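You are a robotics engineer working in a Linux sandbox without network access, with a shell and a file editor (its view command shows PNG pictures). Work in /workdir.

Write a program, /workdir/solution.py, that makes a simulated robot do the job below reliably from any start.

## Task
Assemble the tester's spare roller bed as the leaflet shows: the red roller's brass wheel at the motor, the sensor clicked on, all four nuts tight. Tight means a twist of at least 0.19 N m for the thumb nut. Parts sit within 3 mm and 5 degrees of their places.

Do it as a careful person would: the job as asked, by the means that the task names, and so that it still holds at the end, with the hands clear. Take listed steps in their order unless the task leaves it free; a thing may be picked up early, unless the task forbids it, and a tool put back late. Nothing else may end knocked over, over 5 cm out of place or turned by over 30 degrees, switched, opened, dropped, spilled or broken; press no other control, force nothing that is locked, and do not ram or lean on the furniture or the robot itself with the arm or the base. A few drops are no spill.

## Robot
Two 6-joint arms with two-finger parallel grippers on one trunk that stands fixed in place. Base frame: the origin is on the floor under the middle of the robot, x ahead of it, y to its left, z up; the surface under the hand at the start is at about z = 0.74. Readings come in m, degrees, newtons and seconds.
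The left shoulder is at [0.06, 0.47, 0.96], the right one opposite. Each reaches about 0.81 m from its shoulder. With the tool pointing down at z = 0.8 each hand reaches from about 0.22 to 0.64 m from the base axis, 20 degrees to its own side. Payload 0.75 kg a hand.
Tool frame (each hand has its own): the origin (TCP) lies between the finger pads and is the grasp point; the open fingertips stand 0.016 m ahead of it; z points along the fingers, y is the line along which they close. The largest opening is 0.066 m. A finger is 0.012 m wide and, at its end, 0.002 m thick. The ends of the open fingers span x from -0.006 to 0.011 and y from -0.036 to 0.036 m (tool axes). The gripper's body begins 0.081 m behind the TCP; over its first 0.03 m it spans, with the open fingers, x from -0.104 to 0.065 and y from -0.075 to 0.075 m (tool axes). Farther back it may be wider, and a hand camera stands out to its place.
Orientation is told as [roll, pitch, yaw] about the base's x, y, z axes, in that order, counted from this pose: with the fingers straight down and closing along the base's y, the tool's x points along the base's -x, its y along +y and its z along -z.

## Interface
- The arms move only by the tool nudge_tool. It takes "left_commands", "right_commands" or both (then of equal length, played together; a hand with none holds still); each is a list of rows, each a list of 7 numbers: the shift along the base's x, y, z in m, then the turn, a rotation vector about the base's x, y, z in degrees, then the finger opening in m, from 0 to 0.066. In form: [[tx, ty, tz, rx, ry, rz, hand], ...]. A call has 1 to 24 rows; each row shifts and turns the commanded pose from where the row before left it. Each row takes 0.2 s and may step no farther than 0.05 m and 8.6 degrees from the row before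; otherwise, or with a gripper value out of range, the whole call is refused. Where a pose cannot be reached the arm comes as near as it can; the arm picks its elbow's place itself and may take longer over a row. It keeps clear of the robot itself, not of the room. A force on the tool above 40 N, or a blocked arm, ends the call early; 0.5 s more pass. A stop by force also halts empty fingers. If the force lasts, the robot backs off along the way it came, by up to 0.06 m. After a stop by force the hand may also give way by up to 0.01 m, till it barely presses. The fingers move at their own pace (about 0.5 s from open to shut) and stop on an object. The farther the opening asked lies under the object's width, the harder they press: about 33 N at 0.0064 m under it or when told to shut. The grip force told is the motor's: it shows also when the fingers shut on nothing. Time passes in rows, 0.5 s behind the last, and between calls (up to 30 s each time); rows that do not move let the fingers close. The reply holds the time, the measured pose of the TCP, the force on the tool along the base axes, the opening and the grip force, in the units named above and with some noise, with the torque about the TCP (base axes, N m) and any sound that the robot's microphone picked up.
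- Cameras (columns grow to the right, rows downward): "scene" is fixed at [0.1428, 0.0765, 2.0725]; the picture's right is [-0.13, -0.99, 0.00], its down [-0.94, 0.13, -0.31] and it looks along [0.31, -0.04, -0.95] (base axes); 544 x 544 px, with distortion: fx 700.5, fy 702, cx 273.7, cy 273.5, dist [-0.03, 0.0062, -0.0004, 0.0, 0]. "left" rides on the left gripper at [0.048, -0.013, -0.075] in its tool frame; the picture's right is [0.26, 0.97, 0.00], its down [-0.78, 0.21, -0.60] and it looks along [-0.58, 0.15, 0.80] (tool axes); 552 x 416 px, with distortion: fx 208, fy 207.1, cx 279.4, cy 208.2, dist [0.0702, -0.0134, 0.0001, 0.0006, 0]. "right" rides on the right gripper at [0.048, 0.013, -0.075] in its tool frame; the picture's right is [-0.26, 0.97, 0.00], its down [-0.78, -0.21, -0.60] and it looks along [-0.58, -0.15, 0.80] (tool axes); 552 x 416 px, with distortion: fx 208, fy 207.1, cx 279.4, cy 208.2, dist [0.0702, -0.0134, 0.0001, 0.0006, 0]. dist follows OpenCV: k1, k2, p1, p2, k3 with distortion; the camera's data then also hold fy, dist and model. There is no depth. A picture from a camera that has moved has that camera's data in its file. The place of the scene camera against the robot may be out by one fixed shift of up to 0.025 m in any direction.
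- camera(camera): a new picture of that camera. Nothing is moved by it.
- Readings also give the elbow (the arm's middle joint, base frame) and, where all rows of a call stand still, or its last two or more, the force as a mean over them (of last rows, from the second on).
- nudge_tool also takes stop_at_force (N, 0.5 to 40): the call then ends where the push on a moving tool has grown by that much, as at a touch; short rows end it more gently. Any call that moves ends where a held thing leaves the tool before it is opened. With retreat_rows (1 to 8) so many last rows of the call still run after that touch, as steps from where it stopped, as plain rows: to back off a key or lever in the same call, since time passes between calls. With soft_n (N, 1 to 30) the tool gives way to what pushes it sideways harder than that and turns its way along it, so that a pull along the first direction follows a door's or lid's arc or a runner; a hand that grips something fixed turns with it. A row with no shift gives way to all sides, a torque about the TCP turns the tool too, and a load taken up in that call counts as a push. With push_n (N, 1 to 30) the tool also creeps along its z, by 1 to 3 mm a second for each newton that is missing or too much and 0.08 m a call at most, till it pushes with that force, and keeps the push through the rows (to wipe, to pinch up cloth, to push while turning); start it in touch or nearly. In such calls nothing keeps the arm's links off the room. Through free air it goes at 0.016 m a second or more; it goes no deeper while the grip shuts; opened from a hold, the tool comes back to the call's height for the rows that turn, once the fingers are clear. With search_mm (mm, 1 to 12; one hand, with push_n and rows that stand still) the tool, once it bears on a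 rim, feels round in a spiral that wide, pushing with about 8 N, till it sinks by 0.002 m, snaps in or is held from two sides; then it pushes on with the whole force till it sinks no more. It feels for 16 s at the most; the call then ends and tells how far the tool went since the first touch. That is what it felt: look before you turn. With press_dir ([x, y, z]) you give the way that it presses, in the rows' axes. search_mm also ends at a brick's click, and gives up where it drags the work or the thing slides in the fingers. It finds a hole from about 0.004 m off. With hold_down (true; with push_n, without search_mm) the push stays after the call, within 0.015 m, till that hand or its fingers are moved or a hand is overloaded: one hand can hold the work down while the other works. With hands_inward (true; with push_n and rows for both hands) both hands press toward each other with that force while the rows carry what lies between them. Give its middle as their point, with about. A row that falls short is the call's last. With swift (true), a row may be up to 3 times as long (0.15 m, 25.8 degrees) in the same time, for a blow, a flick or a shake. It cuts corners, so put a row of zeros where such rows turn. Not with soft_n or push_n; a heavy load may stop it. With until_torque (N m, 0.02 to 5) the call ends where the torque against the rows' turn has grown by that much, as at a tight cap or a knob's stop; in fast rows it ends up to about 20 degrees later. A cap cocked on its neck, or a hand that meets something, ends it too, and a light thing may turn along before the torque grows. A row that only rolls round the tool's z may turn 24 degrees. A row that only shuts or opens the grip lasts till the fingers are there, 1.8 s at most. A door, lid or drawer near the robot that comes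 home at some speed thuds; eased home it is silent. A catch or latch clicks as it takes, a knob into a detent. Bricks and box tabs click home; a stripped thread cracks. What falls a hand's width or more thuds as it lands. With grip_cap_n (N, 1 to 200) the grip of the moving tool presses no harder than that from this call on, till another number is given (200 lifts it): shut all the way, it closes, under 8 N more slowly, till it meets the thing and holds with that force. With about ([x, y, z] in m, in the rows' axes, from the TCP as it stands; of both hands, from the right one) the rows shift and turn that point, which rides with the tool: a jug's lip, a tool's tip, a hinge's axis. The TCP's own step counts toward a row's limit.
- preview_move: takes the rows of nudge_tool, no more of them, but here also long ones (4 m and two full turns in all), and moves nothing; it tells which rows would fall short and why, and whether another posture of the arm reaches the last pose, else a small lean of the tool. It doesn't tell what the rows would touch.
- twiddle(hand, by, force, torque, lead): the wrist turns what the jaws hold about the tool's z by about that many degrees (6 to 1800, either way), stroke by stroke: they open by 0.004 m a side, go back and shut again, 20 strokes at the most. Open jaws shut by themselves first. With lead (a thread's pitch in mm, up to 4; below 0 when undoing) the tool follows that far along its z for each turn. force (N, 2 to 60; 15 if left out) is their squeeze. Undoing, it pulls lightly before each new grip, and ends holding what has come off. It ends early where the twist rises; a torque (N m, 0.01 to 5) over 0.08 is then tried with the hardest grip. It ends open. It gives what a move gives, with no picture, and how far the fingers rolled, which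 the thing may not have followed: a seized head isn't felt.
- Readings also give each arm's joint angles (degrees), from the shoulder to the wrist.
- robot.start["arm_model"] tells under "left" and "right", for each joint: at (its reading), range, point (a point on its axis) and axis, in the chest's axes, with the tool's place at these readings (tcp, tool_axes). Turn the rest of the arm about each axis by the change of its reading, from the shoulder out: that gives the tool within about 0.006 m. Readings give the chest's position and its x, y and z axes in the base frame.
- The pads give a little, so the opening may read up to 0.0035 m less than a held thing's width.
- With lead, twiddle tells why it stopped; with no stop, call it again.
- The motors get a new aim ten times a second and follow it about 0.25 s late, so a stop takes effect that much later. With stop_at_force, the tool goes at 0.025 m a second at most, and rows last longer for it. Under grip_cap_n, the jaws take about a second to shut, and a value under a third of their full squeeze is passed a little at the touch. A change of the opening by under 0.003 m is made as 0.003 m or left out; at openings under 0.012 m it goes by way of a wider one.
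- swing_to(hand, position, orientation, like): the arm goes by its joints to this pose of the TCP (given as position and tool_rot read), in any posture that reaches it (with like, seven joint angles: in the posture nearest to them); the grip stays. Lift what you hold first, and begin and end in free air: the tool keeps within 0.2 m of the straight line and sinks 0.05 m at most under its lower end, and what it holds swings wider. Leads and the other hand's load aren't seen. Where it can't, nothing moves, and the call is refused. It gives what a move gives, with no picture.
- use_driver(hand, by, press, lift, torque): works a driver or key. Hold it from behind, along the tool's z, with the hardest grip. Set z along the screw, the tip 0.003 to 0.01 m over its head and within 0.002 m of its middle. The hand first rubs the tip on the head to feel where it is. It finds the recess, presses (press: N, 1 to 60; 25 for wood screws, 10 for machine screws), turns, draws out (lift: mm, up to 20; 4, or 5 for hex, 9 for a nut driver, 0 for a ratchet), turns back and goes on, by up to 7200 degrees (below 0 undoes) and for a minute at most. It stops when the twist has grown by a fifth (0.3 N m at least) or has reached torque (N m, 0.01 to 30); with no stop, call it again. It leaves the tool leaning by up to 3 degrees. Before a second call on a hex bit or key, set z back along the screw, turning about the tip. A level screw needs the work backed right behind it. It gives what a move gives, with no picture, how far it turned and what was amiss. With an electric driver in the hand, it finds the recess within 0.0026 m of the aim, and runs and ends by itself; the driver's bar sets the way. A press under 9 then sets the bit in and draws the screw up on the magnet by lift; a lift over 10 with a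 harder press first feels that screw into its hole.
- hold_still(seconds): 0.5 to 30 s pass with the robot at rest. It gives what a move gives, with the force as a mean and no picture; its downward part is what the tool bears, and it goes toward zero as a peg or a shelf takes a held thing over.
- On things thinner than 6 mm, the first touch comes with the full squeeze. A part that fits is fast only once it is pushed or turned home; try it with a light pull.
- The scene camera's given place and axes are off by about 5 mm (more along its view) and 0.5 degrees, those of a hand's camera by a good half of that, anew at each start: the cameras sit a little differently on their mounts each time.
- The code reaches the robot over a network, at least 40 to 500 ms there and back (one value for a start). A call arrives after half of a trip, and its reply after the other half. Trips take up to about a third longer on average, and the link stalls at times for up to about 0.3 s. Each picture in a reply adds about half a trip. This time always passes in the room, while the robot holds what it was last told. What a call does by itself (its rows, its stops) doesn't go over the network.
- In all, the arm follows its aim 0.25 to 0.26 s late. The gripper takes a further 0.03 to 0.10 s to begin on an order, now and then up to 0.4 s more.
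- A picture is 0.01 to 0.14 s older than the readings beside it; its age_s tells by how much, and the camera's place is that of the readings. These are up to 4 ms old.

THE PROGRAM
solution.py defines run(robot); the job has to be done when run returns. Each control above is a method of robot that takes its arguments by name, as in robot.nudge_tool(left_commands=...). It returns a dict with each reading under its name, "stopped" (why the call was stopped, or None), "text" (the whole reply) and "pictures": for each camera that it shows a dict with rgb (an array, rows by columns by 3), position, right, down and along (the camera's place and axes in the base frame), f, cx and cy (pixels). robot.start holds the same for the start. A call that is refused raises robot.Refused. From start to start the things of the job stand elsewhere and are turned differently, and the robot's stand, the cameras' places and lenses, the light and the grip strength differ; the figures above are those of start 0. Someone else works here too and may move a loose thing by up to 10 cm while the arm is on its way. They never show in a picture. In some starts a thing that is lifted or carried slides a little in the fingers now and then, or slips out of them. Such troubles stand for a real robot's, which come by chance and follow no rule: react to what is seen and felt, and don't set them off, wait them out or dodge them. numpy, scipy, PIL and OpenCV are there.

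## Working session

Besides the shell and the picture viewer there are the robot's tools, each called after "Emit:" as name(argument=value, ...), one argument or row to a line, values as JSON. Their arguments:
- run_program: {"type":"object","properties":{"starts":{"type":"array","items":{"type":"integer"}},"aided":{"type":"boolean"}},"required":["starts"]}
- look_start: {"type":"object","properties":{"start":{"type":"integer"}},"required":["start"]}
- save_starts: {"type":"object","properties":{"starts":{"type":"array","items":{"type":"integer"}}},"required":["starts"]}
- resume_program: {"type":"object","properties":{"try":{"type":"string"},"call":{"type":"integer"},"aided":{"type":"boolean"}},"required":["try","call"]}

Start 0 reads:
time: 0.0
left_position: [0.3224, 0.1442, 1.0484]
left_tool_rot: [0.7, 0.6, -0.2]
left_force: [-0.2, 0.3, -0.5]
left_ft_torque: [-0.04, -0.04, 0.03]
left_grip_width: 0.066
left_grasp_force: 0.1
left_joint angles: [51.1, 12.2, 0.0, 76.3, 0.0, 92.4, 50.9]
left_elbow: [0.136, 0.3751, 1.2411]
right_position: [0.4416, -0.2419, 0.9812]
right_tool_rot: [-0.6, 0.8, 0.2]
right_force: [-0.5, -0.7, 0.4]
right_ft_torque: [0.02, 0.01, 0.02]
right_grip_width: 0.066
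right_grasp_force: 0.0
right_joint angles: [30.9, 18.4, 0.0, 80.2, -0.1, 82.4, 30.7]
right_elbow: [0.1899, -0.3919, 1.226]
chest position: [0.0001, -0.0001, 0.96]
chest axes: [[1.0, 0.0, 0.0], [0.0, 1.0, 0.0], [0.0, 0.0, 1.0]]
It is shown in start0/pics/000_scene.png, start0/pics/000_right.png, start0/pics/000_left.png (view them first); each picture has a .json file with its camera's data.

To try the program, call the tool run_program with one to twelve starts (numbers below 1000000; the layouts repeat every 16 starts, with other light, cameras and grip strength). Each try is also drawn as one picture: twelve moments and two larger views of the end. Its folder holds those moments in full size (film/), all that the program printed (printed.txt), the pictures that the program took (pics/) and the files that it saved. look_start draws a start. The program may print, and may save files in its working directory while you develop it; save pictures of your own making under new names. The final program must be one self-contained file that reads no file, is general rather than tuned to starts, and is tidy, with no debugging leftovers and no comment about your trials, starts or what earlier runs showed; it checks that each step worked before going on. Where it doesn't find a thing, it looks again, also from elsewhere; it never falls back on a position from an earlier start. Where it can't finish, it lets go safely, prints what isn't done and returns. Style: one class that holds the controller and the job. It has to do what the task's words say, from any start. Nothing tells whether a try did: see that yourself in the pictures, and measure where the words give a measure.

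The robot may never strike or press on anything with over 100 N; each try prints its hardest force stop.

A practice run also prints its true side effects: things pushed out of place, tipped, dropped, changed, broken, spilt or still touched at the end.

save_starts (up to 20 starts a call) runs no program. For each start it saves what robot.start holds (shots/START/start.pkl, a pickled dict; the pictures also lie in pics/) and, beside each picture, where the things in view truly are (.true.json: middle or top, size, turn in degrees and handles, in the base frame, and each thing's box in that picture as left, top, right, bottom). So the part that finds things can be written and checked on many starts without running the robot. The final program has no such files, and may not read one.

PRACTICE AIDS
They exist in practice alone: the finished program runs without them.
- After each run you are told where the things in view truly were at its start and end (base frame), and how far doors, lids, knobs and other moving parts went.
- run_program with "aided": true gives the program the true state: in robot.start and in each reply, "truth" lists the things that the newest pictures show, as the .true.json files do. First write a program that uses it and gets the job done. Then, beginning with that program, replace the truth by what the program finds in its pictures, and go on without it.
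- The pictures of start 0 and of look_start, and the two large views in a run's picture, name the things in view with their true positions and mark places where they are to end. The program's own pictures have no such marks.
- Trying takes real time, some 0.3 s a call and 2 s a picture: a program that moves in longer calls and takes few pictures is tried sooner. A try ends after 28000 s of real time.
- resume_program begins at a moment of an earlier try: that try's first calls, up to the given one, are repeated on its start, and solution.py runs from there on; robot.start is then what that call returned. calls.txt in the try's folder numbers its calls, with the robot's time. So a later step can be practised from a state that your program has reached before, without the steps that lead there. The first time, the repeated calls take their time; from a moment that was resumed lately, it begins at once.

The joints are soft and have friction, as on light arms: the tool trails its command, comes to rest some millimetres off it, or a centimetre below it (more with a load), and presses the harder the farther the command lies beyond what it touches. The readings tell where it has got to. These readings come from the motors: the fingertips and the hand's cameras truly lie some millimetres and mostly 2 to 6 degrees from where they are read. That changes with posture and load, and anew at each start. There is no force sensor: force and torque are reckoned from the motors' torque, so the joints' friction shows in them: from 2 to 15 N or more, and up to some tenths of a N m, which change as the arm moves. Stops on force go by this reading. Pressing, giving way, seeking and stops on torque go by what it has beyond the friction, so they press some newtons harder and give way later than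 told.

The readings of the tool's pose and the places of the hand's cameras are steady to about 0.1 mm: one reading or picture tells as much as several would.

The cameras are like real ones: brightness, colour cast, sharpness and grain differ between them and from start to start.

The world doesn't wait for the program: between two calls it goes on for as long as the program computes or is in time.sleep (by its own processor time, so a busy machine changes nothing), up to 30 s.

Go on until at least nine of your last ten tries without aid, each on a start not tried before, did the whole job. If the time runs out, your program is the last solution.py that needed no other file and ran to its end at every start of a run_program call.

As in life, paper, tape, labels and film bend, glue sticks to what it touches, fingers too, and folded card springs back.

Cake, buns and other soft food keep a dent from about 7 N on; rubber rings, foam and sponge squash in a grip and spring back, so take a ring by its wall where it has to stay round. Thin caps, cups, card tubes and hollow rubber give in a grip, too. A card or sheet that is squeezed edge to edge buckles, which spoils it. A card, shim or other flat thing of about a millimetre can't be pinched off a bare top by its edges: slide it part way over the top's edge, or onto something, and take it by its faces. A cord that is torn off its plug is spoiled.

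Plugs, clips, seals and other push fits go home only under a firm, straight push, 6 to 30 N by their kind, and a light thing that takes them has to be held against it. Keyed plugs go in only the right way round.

```bash
cd /workdir; ls -laR . | head -100; nproc; free -g; python3 -c "import cv2, scipy, numpy; print(cv2.__version__, scipy.__version__, numpy.__version__)"
```

```text
.:
total 16
drwxr-xr-x  4 agent agent 4096 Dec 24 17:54 .
drwxr-xr-x 22 root  root  4096 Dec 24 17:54 ..
drwxr-xr-x  2 agent agent 4096 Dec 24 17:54 pics
drwxr-xr-x  3 agent agent 4096 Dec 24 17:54 start0

./pics:
total 8
drwxr-xr-x 2 agent agent 4096 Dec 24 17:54 .
drwxr-xr-x 4 agent agent 4096 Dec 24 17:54 ..

./start0:
total 12
drwxr-xr-x 3 agent agent 4096 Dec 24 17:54 .
drwxr-xr-x 4 agent agent 4096 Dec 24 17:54 ..
drwxr-xr-x 2 agent agent 4096 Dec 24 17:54 pics

./start0/pics:
total 1048
drwxr-xr-x 2 agent agent   4096 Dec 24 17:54 .
drwxr-xr-x 3 agent agent   4096 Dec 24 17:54 ..
-rw-r--r-- 1 agent agent    274 Jan  1  1970 000_left.json
-rw-r--r-- 1 agent agent 304825 Jan  1  1970 000_left.png
-rw-r--r-- 1 agent agent    278 Jan  1  1970 000_right.json
-rw-r--r-- 1 agent agent 339917 Jan  1  1970 000_right.png
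-rw-r--r-- 1 agent agent    273 Jan  1  1970 000_scene.json
-rw-r--r-- 1 agent agent 401975 Jan  1  1970 000_scene.png
2
               total        used        free      shared  buff/cache   available
Mem:               3           0           3           0           0           3
Swap:              0           0           0
4.12.0 1.16.1 2.3.5
```

View /workdir/start0/pics/000_scene.png

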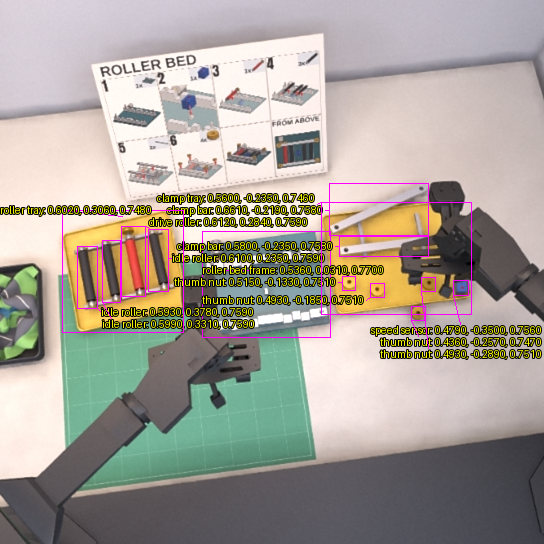

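View /workdir/start0/pics/000_right.png

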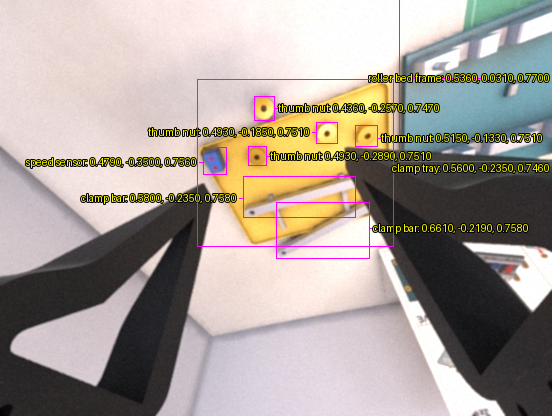

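View /workdir/start0/pics/000_left.png

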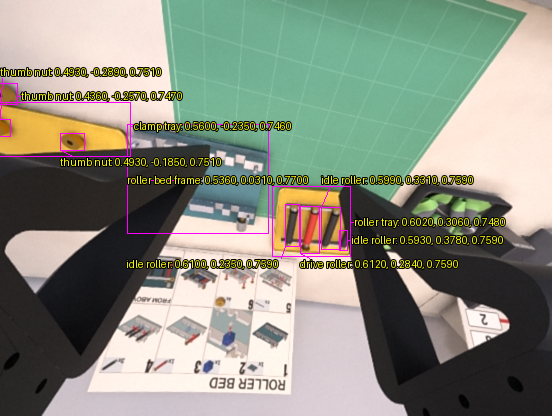

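Emit:
save_starts(
  starts=[0,1,2,3,4,5,6,7,8,9,10,11,12,13,14,15],
)

```text
shots/0: start.pkl, pics/000_scene.true.json, pics/000_right.true.json, pics/000_left.true.json
shots/1: start.pkl, pics/000_scene.true.json, pics/000_right.true.json, pics/000_left.true.json
shots/2: start.pkl, pics/000_scene.true.json, pics/000_right.true.json, pics/000_left.true.json
shots/3: start.pkl, pics/000_scene.true.json, pics/000_right.true.json, pics/000_left.true.json
shots/4: start.pkl, pics/000_scene.true.json, pics/000_right.true.json, pics/000_left.true.json
shots/5: start.pkl, pics/000_scene.true.json, pics/000_right.true.json, pics/000_left.true.json
shots/6: start.pkl, pics/000_scene.true.json, pics/000_right.true.json, pics/000_left.true.json
shots/7: start.pkl, pics/000_scene.true.json, pics/000_right.true.json, pics/000_left.true.json
shots/8: start.pkl, pics/000_scene.true.json, pics/000_right.true.json, pics/000_left.true.json
shots/9: start.pkl, pics/000_scene.true.json, pics/000_right.true.json, pics/000_left.true.json
shots/10: start.pkl, pics/000_scene.true.json, pics/000_right.true.json, pics/000_left.true.json
shots/11: start.pkl, pics/000_scene.true.json, pics/000_right.true.json, pics/000_left.true.json
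shots/12: start.pkl, pics/000_scene.true.json, pics/000_right.true.json, pics/000_left.true.json
shots/13: start.pkl, pics/000_scene.true.json, pics/000_right.true.json, pics/000_left.true.json
shots/14: start.pkl, pics/000_scene.true.json, pics/000_right.true.json, pics/000_left.true.json
shots/15: start.pkl, pics/000_scene.true.json, pics/000_right.true.json, pics/000_left.true.json
```

```bash
cd /workdir; cat start0/pics/*.json; ls -R shots | head -40
```

```text
{"position": [0.2754, 0.1303, 1.1231], "right": [-0.2532, 0.9673, 0.015], "down": [0.7818, 0.1954, 0.5921], "along": [0.5698, 0.1616, -0.8056], "f": 208.0, "cx": 279.4, "cy": 208.2, "fy": 207.1, "dist": [0.0702, -0.0134, 0.0001, 0.0006, 0], "model": "radial", "age_s": 0.07}{"position": [0.3941, -0.2292, 1.0555], "right": [0.2525, 0.9675, -0.0125], "down": [0.784, -0.1971, 0.5887], "along": [0.5671, -0.1584, -0.8083], "f": 208.0, "cx": 279.4, "cy": 208.2, "fy": 207.1, "dist": [0.0702, -0.0134, 0.0001, 0.0006, 0], "model": "radial", "age_s": 0.089}{"position": [0.1428, 0.0765, 2.0725], "right": [-0.1319, -0.9913, 0.0], "down": [-0.9409, 0.1252, -0.3146], "along": [0.3119, -0.0415, -0.9492], "f": 700.5, "cx": 273.7, "cy": 273.5, "fy": 702.0, "dist": [-0.03, 0.0062, -0.0004, 0.0, 0], "model": "radial", "age_s": 0.072}shots:
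0
1
10
11
12
13
14
15
2
3
4
5
6
7
8
9

shots/0:
pics
start.pkl

shots/0/pics:
000_left.json
000_left.png
000_left.true.json
000_right.json
000_right.png
000_right.true.json
000_scene.json
000_scene.png
000_scene.true.json

shots/1:
pics
start.pkl

shots/1/pics:
000_left.json
000_left.png
```

```bash
cd /workdir; cat shots/0/pics/000_scene.true.json; python3 -c "
import pickle
s=pickle.load(open('shots/0/start.pkl','rb'))
for k,v in s.items():
    if k=='pictures':
        for c,p in v.items(): print(c,{a:(b if a!='rgb' else b.shape) for a,b in p.items()})
    else: print(k,':',v)
"
```

```text
{"time_s": 0.0, "things": [{"name": "roller bed frame", "centre": [0.536, 0.031, 0.77], "size": [0.23, 0.193, 0.06], "yaw": -90.0, "tilt": 0, "foot_top_z": [0.74, 0.8], "box": [202, 231, 330, 337]}, {"name": "drive roller", "centre": [0.612, 0.284, 0.759], "size": [0.025, 0.144, 0.025], "yaw": -83.0, "tilt": 7, "foot_top_z": [0.745, 0.773], "box": [121, 226, 145, 296]}, {"name": "idle roller", "centre": [0.593, 0.378, 0.759], "size": [0.02, 0.128, 0.02], "yaw": -83.0, "tilt": 7, "foot_top_z": [0.748, 0.77], "box": [77, 246, 97, 308]}, {"name": "idle roller", "centre": [0.599, 0.331, 0.759], "size": [0.02, 0.128, 0.02], "yaw": -83.0, "tilt": 7, "foot_top_z": [0.748, 0.77], "box": [102, 240, 120, 302]}, {"name": "idle roller", "centre": [0.61, 0.235, 0.759], "size": [0.02, 0.128, 0.02], "yaw": -83.0, "tilt": 7, "foot_top_z": [0.748, 0.77], "box": [148, 229, 168, 291]}, {"name": "clamp bar", "centre": [0.58, -0.235, 0.758], "size": [0.22, 0.016, 0.012], "yaw": -90.0, "tilt": 0, "foot_top_z": [0.752, 0.764], "box": [339, 236, 428, 256]}, {"name": "clamp bar", "centre": [0.661, -0.219, 0.758], "size": [0.22, 0.016, 0.012], "yaw": 108.0, "tilt": 0, "foot_top_z": [0.752, 0.764], "box":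 [329, 183, 428, 235]}, {"name": "speed sensor", "centre": [0.479, -0.35, 0.756], "size": [0.02, 0.03, 0.024], "yaw": -95.0, "tilt": 0, "foot_top_z": [0.744, 0.768], "box": [453, 280, 468, 295]}, {"name": "thumb nut", "centre": [0.515, -0.133, 0.751], "size": [0.026, 0.026, 0.015], "yaw": 90.0, "tilt": 0, "foot_top_z": [0.744, 0.759], "box": [342, 276, 355, 290]}, {"name": "thumb nut", "centre": [0.493, -0.185, 0.751], "size": [0.026, 0.026, 0.015], "yaw": 90.0, "tilt": 0, "foot_top_z": [0.744, 0.759], "box": [370, 283, 384, 297]}, {"name": "thumb nut", "centre": [0.436, -0.257, 0.747], "size": [0.026, 0.026, 0.015], "yaw": -140.0, "tilt": 0, "foot_top_z": [0.74, 0.755], "box": [411, 306, 425, 320]}, {"name": "thumb nut", "centre": [0.493, -0.289, 0.751], "size": [0.026, 0.026, 0.015], "yaw": 90.0, "tilt": 0, "foot_top_z": [0.744, 0.759], "box": [421, 277, 435, 291]}, {"name": "clamp tray", "centre": [0.56, -0.235, 0.746], "size": [0.27, 0.21, 0.012], "yaw": -90.0, "tilt": 0, "foot_top_z": [0.74, 0.752], "box": [321, 202, 471, 314]}, {"name": "roller tray", "centre": [0.602, 0.306, 0.748], "size": [0.22, 0.21, 0.017], "yaw": -83.0, "tilt": 0, "foot_top_z": [0.74, 0.757], "box": [62, 210, 183, 332]}]}stopped : None
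text : time: 0.0
left_position: [0.3224, 0.1442, 1.0484]
left_tool_rot: [0.7, 0.6, -0.2]
left_force: [-0.2, 0.3, -0.5]
left_ft_torque: [-0.04, -0.04, 0.03]
left_grip_width: 0.066
left_grasp_force: 0.1
left_joint angles: [51.1, 12.2, 0.0, 76.3, 0.0, 92.4, 50.9]
left_elbow: [0.136, 0.3751, 1.2411]
right_position: [0.4416, -0.2419, 0.9812]
right_tool_rot: [-0.6, 0.8, 0.2]
right_force: [-0.5, -0.7, 0.4]
right_ft_torque: [0.02, 0.01, 0.02]
right_grip_width: 0.066
right_grasp_force: 0.0
right_joint angles: [30.9, 18.4, 0.0, 80.2, -0.1, 82.4, 30.7]
right_elbow: [0.1899, -0.3919, 1.226]
chest position: [0.0001, -0.0001, 0.96]
chest axes: [[1.0, 0.0, 0.0], [0.0, 1.0, 0.0], [0.0, 0.0, 1.0]]
time : 0.0
left_position : [0.3224, 0.1442, 1.0484]
left_tool_rot : [0.7, 0.6, -0.2]
left_force : [-0.2, 0.3, -0.5]
left_ft_torque : [-0.04, -0.04, 0.03]
left_grip_width : 0.066
left_grasp_force : 0.1
left_joint angles : [51.1, 12.2, 0.0, 76.3, 0.0, 92.4, 50.9]
left_elbow : [0.136, 0.3751, 1.2411]
right_position : [0.4416, -0.2419, 0.9812]
right_tool_rot : [-0.6, 0.8, 0.2]
right_force : [-0.5, -0.7, 0.4]
right_ft_torque : [0.02, 0.01, 0.02]
right_grip_width : 0.066
right_grasp_force : 0.0
right_joint angles : [30.9, 18.4, 0.0, 80.2, -0.1, 82.4, 30.7]
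right_elbow : [0.1899, -0.3919, 1.226]
chest position : [0.0001, -0.0001, 0.96]
chest axes : [[1.0, 0.0, 0.0], [0.0, 1.0, 0.0], [0.0, 0.0, 1.0]]
scene {'position': array([0.1428, 0.0765, 2.0725]), 'right': array([-0.1319, -0.9913,  0.    ]), 'down': array([-0.9409,  0.1252, -0.3146]), 'along': array([ 0.3119, -0.0415, -0.9492]), 'f': 700.5, 'cx': 273.7, 'cy': 273.5, 'fy': 702.0, 'dist': array([-0.03  ,  0.0062, -0.0004,  0.    ,  0.    ]), 'model': 'radial', 'age_s': 0.072, 'rgb': (544, 544, 3)}
right {'position': array([ 0.3941, -0.2292,  1.0555]), 'right': array([ 0.2525,  0.9675, -0.0125]), 'down': array([ 0.784 , -0.1971,  0.5887]), 'along': array([ 0.5671, -0.1584, -0.8083]), 'f': 208.0, 'cx': 279.4, 'cy': 208.2, 'fy': 207.1, 'dist': array([ 0.0702, -0.0134,  0.0001,  0.0006,  0.    ]), 'model': 'radial', 'age_s': 0.089, 'rgb': (416, 552, 3)}
left {'position': array([0.2754, 0.1303, 1.1231]), 'right': array([-0.2532,  0.9673,  0.015 ]), 'down': array([0.7818, 0.1954, 0.5921]), 'along': array([ 0.5698,  0.1616, -0.8056]), 'f': 208.0, 'cx': 279.4, 'cy': 208.2, 'fy': 207.1, 'dist': array([ 0.0702, -0.0134,  0.0001,  0.0006,  0.    ]), 'model': 'radial', 'age_s': 0.07, 'rgb': (416, 552, 3)}
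arm_model : {'left': {'at': [51.14, 12.25, 0.0, 76.31, 0.01, 92.4, 50.92], 'range': [[-175.0, 175.0], [-104.0, 70.0], [0.0, 0.0], [2.0, 178.0], [-175.0, 175.0], [-105.0, 126.0], [-175.0, 175.0]], 'point': [[0.06, 0.47, -0.048], [0.06, 0.47, 0.0], [0.06, 0.47, 0.0], [0.1364, 0.3751, 0.2805], [0.2619, 0.2194, 0.2856], [0.3246, 0.1416, 0.2881], [0.3235, 0.1429, 0.1834]], 'axis': [[0.0, 0.0, -1.0], [0.7787, 0.6274, 0.0], [0.0, 0.0, 0.0], [0.7787, 0.6274, 0.0], [-0.6272, 0.7784, -0.0252], [0.7787, 0.6274, -0.0003], [0.0107, -0.0129, 0.9999]], 'slides': [False, False, False, False, False, False, False], 'tcp': [0.3225, 0.1442, 0.0884], 'tool_axes': [[-0.9999, 0.0031, 0.01], [0.0032, 0.9999, 0.0129], [-0.0099, 0.0129, -0.9999]]}, 'right': {'at': [30.9, 18.43, 0.0, 80.15, -0.06, 82.4, 30.67], 'range': [[-175.0, 175.0], [-104.0, 70.0], [0.0, 0.0], [2.0, 178.0], [-175.0, 175.0], [-105.0, 126.0], [-175.0, 175.0]], 'point': [[0.06, -0.47, -0.0481], [0.06, -0.47, 0.0], [0.06, -0.47, 0.0], [0.1899, -0.3923, 0.2658], [0.3596, -0.2907, 0.2359], [0.4444, -0.24, 0.221], [0.4429, -0.241, 0.1163]], 'axis': [[0.0, 0.0, 1.0], [-0.5135, 0.8581, 0.0], [0.0, 0.0, 0.0], [-0.5135, 0.8581, 0.0], [0.8485, 0.5078, -0.1492], [-0.5137, 0.858, -0.0011], [-0.0141, -0.0097, -0.9999]], 'slides': [False, False, False, False, False, False, False], 'tcp': [0.4417, -0.2419, 0.0213], 'tool_axes': [[-0.9999, -0.0033, 0.0134], [-0.0034, 0.9999, -0.0097], [-0.0133, -0.0097, -0.9999]]}}
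```

```bash
cd /workdir; python3 -c "
from PIL import Image
W=Image.new('RGB',(544*4,400*2))
for j in range(2):
  W=Image.new('RGB',(544*4,420*2))
  for i in range(8):
    im=Image.open(f'shots/{j*8+i}/pics/000_scene.png').crop((0,20,544,440))
    W.paste(im,((i%4)*544,(i//4)*420))
  W.save(f'pics/m{j}.png')
im=Image.open('shots/0/pics/000_scene.png').crop((80,20,340,210)).resize((1560,1140),Image.BICUBIC).save('pics/leaf.png')
"
```

```text
(no output)
```

View /workdir/pics/m0.png

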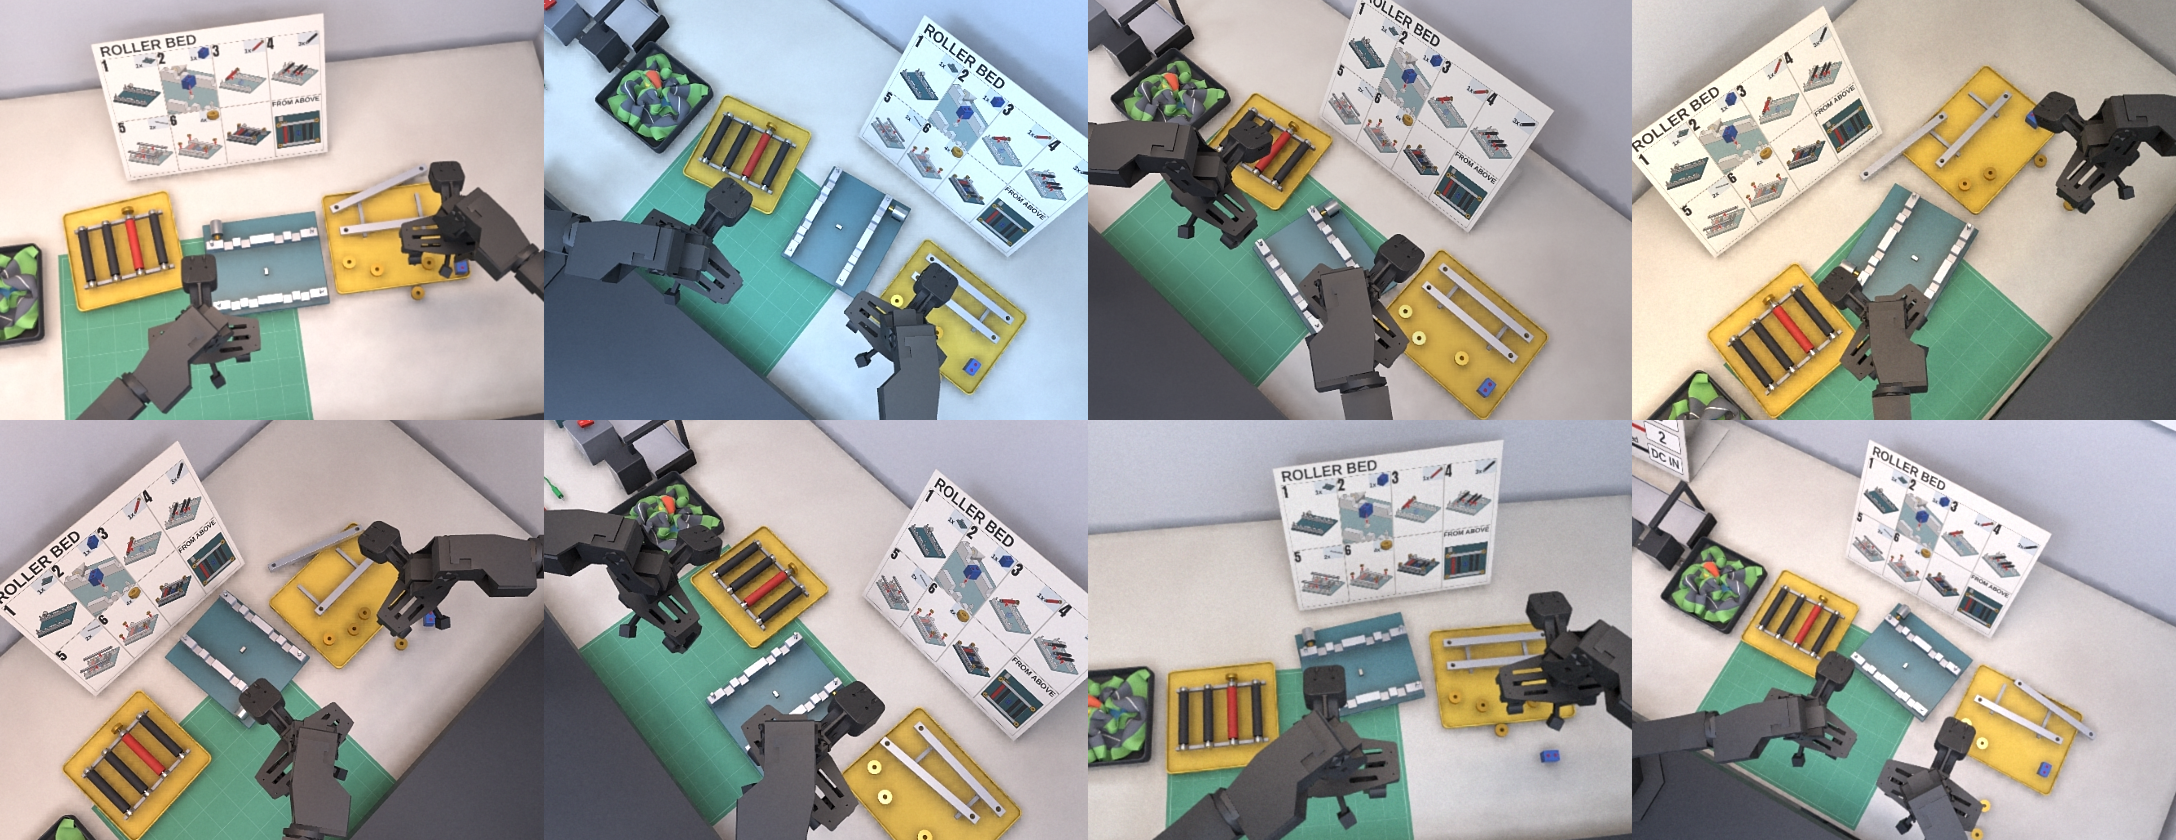

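View /workdir/pics/m1.png

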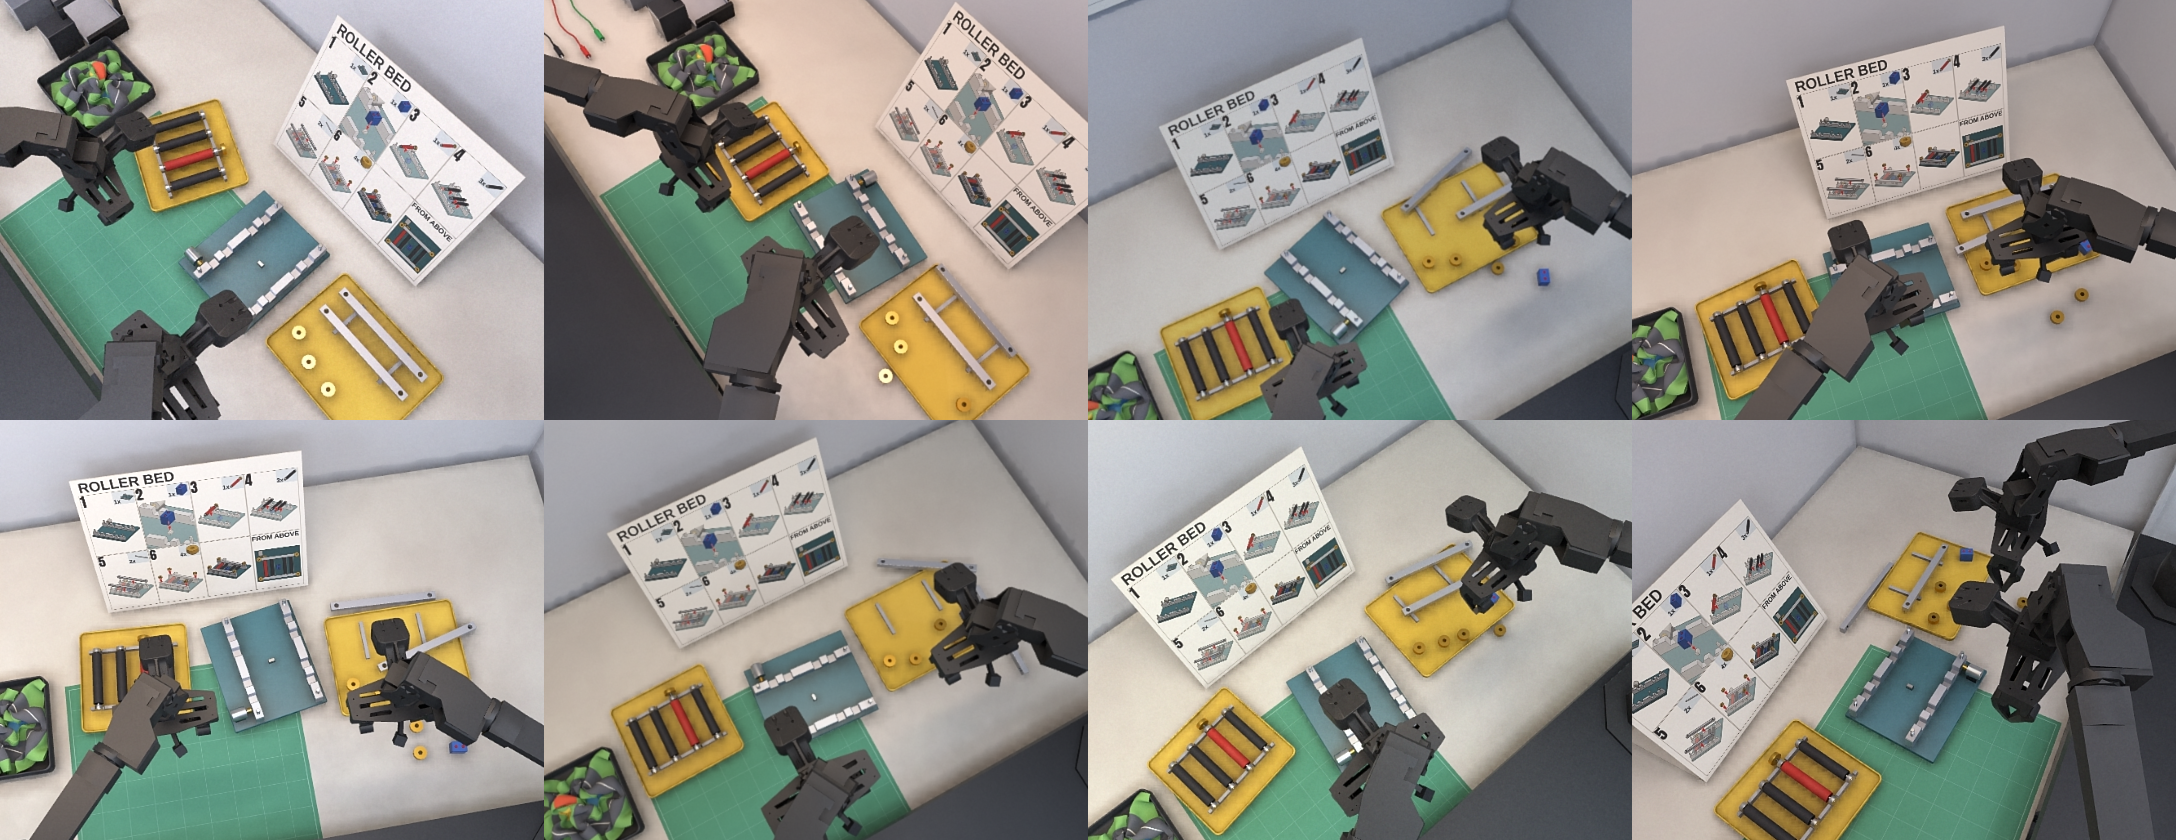

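View /workdir/pics/leaf.png

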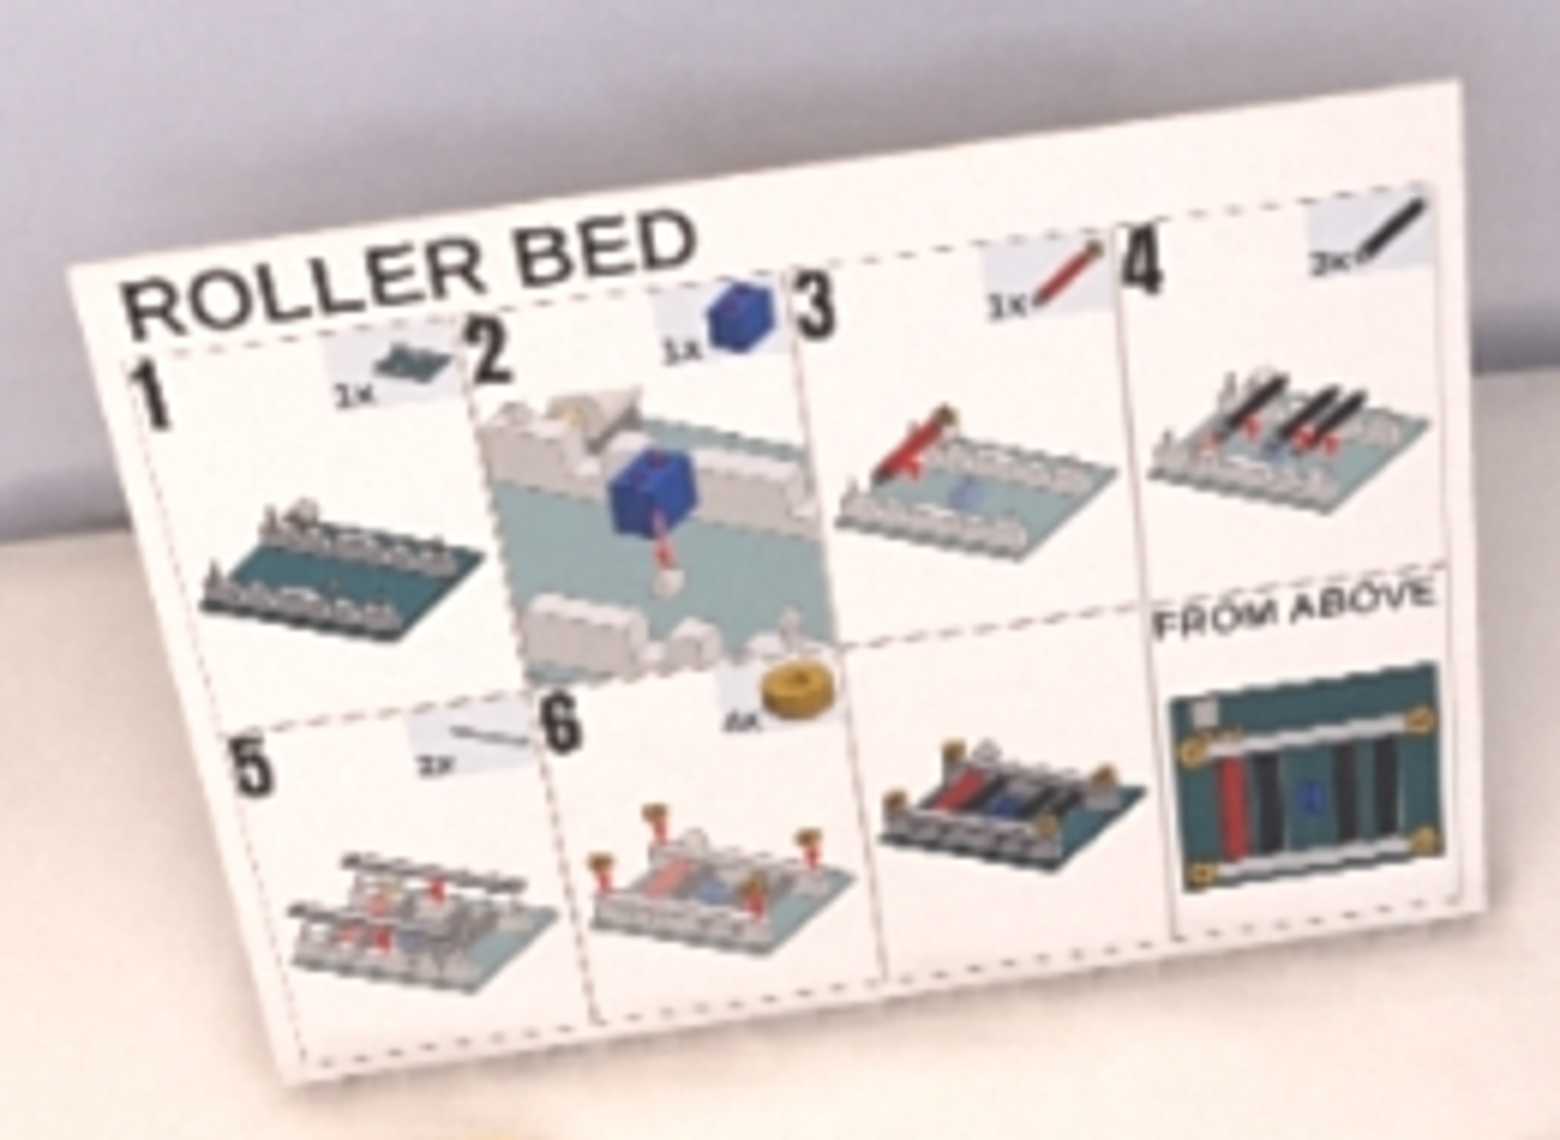

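```bash
cd /workdir; python3 -c "
import json,pickle
for i in range(16):
    t=json.load(open(f'shots/{i}/pics/000_scene.true.json'))['things']
    s=pickle.load(open(f'shots/{i}/start.pkl','rb'))
    print('--',i, s['left_position'],s['right_position'],s['pictures']['scene']['position'], s['chest position'])
    for o in t: print('   ',o['name'],o['centre'],o['yaw'],o['tilt'],o['foot_top_z'], {k:v for k,v in o.items() if k not in ('name','centre','yaw','tilt','foot_top_z','size','box')} or '')
"
```

```text
-- 0 [0.3224, 0.1442, 1.0484] [0.4416, -0.2419, 0.9812] [0.1428 0.0765 2.0725] [0.0001, -0.0001, 0.96]
    roller bed frame [0.536, 0.031, 0.77] -90.0 0 [0.74, 0.8] 
    drive roller [0.612, 0.284, 0.759] -83.0 7 [0.745, 0.773] 
    idle roller [0.593, 0.378, 0.759] -83.0 7 [0.748, 0.77] 
    idle roller [0.599, 0.331, 0.759] -83.0 7 [0.748, 0.77] 
    idle roller [0.61, 0.235, 0.759] -83.0 7 [0.748, 0.77] 
    clamp bar [0.58, -0.235, 0.758] -90.0 0 [0.752, 0.764] 
    clamp bar [0.661, -0.219, 0.758] 108.0 0 [0.752, 0.764] 
    speed sensor [0.479, -0.35, 0.756] -95.0 0 [0.744, 0.768] 
    thumb nut [0.515, -0.133, 0.751] 90.0 0 [0.744, 0.759] 
    thumb nut [0.493, -0.185, 0.751] 90.0 0 [0.744, 0.759] 
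    thumb nut [0.436, -0.257, 0.747] -140.0 0 [0.74, 0.755] 
    thumb nut [0.493, -0.289, 0.751] 90.0 0 [0.744, 0.759] 
    clamp tray [0.56, -0.235, 0.746] -90.0 0 [0.74, 0.752] 
    roller tray [0.602, 0.306, 0.748] -83.0 0 [0.74, 0.757] 
-- 1 [0.2726, 0.0965, 1.0645] [0.3735, -0.1847, 0.9946] [ 0.2903 -0.1118  1.7662] [-0.0001, -0.0001, 0.9599]
    roller bed frame [0.515, -0.009, 0.77] -171.0 0 [0.74, 0.8] 
    drive roller [0.529, 0.25, 0.759] -77.0 7 [0.745, 0.773] 
    idle roller [0.5, 0.342, 0.759] -77.0 7 [0.748, 0.77] 
    idle roller [0.511, 0.295, 0.759] -77.0 7 [0.748, 0.77] 
    idle roller [0.533, 0.202, 0.759] -77.0 7 [0.748, 0.77] 
    clamp bar [0.53, -0.285, 0.758] -90.0 0 [0.752, 0.764] 
    clamp bar [0.58, -0.285, 0.758] -90.0 0 [0.752, 0.764] 
    speed sensor [0.455, -0.385, 0.756] -90.0 0 [0.744, 0.768] 
    thumb nut [0.465, -0.183, 0.751] 90.0 0 [0.744, 0.759] 
    thumb nut [0.443, -0.235, 0.751] 90.0 0 [0.744, 0.759] 
    thumb nut [0.465, -0.287, 0.751] 90.0 0 [0.744, 0.759] 
    thumb nut [0.392, -0.339, 0.747] 19.0 0 [0.74, 0.755] 
    clamp tray [0.51, -0.285, 0.746] -90.0 0 [0.74, 0.752] 
    roller tray [0.516, 0.271, 0.748] -77.0 0 [0.74, 0.757] 
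-- 2 [0.3271, 0.1322, 1.0219] [0.3309, -0.121, 1.0171] [ 0.2235 -0.2236  1.7242] [-0.0, 0.0001, 0.96]
    roller bed frame [0.43, 0.048, 0.77] -103.0 0 [0.74, 0.8] 
    drive roller [0.549, 0.302, 0.759] -82.0 7 [0.745, 0.773] 
    idle roller [0.528, 0.396, 0.759] -82.0 7 [0.748, 0.77] 
    idle roller [0.535, 0.349, 0.759] -82.0 7 [0.748, 0.77] 
    idle roller [0.548, 0.254, 0.759] -82.0 7 [0.748, 0.77] 
    clamp bar [0.53, -0.235, 0.758] -90.0 0 [0.752, 0.764] 
    clamp bar [0.58, -0.235, 0.758] -90.0 0 [0.752, 0.764] 
    speed sensor [0.455, -0.335, 0.756] -90.0 0 [0.744, 0.768] 
    thumb nut [0.465, -0.133, 0.751] 90.0 0 [0.744, 0.759] 
    thumb nut [0.443, -0.185, 0.751] 90.0 0 [0.744, 0.759] 
    thumb nut [0.467, -0.268, 0.751] 48.0 0 [0.744, 0.759] 
    thumb nut [0.303, -0.337, 0.747] -54.0 0 [0.74, 0.755] 
    clamp tray [0.51, -0.235, 0.746] -90.0 0 [0.74, 0.752] 
    roller tray [0.538, 0.324, 0.748] -82.0 0 [0.74, 0.757] 
-- 3 [0.3784, 0.1753, 0.9797] [0.3049, -0.179, 1.0835] [0.2325 0.2848 2.0507] [0.0001, 0.0001, 0.96]
    roller bed frame [0.502, 0.001, 0.77] -78.0 0 [0.74, 0.8] 
    drive roller [0.564, 0.252, 0.759] -96.0 7 [0.745, 0.773] 
    idle roller [0.567, 0.349, 0.759] -96.0 7 [0.748, 0.77] 
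    idle roller [0.562, 0.301, 0.759] -96.0 7 [0.748, 0.77] 
    idle roller [0.551, 0.206, 0.759] -96.0 7 [0.748, 0.77] 
    clamp bar [0.58, -0.285, 0.758] -90.0 0 [0.752, 0.764] 
    clamp bar [0.659, -0.161, 0.758] -98.0 0 [0.752, 0.764] 
    speed sensor [0.505, -0.385, 0.756] -90.0 0 [0.744, 0.768] 
    thumb nut [0.515, -0.183, 0.751] 90.0 0 [0.744, 0.759] 
    thumb nut [0.493, -0.235, 0.751] 90.0 0 [0.744, 0.759] 
    thumb nut [0.335, -0.296, 0.747] -155.0 0 [0.74, 0.755] 
    thumb nut [0.437, -0.327, 0.747] 3.0 0 [0.74, 0.755] 
    roller tray [0.559, 0.276, 0.748] -96.0 0 [0.74, 0.757] Traceback (most recent call last):
  File "<string>", line 7, in <module>
    for o in t: print('   ',o['name'],o['centre'],o['yaw'],o['tilt'],o['foot_top_z'], {k:v for k,v in o.items() if k not in ('name','centre','yaw','tilt','foot_top_z','size','box')} or '')
                                                  ~^^^^^^^
KeyError: 'yaw'
```

Emit:
look_start(
  start=1,
)

```text
time: 0.0
left_position: [0.2726, 0.0965, 1.0645]
left_tool_rot: [0.8, 0.5, -0.2]
left_force: [0.4, -0.5, 0.7]
left_ft_torque: [0.02, -0.02, -0.02]
left_grip_width: 0.066
left_grasp_force: 0.0
left_joint angles: [60.4, 14.9, 0.0, 69.4, 0.0, 96.7, 60.1]
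left_elbow: [0.127, 0.3529, 1.235]
right_position: [0.3735, -0.1847, 0.9946]
right_tool_rot: [-0.7, 0.7, 0.2]
right_force: [-0.1, -0.1, -0.2]
right_ft_torque: [0.05, 0.0, 0.01]
right_grip_width: 0.066
right_grasp_force: 0.0
right_joint angles: [42.3, 14.0, 0.0, 84.1, 0.0, 82.9, 42.1]
right_elbow: [0.1572, -0.3818, 1.237]
chest position: [-0.0001, -0.0001, 0.9599]
chest axes: [[1.0, 0.0004, 0.0], [-0.0004, 1.0, 0.0], [0.0, 0.0, 1.0]]
pictures: runs/002_start1/pics/000_scene.png, runs/002_start1/pics/000_right.png, runs/002_start1/pics/000_left.png
```

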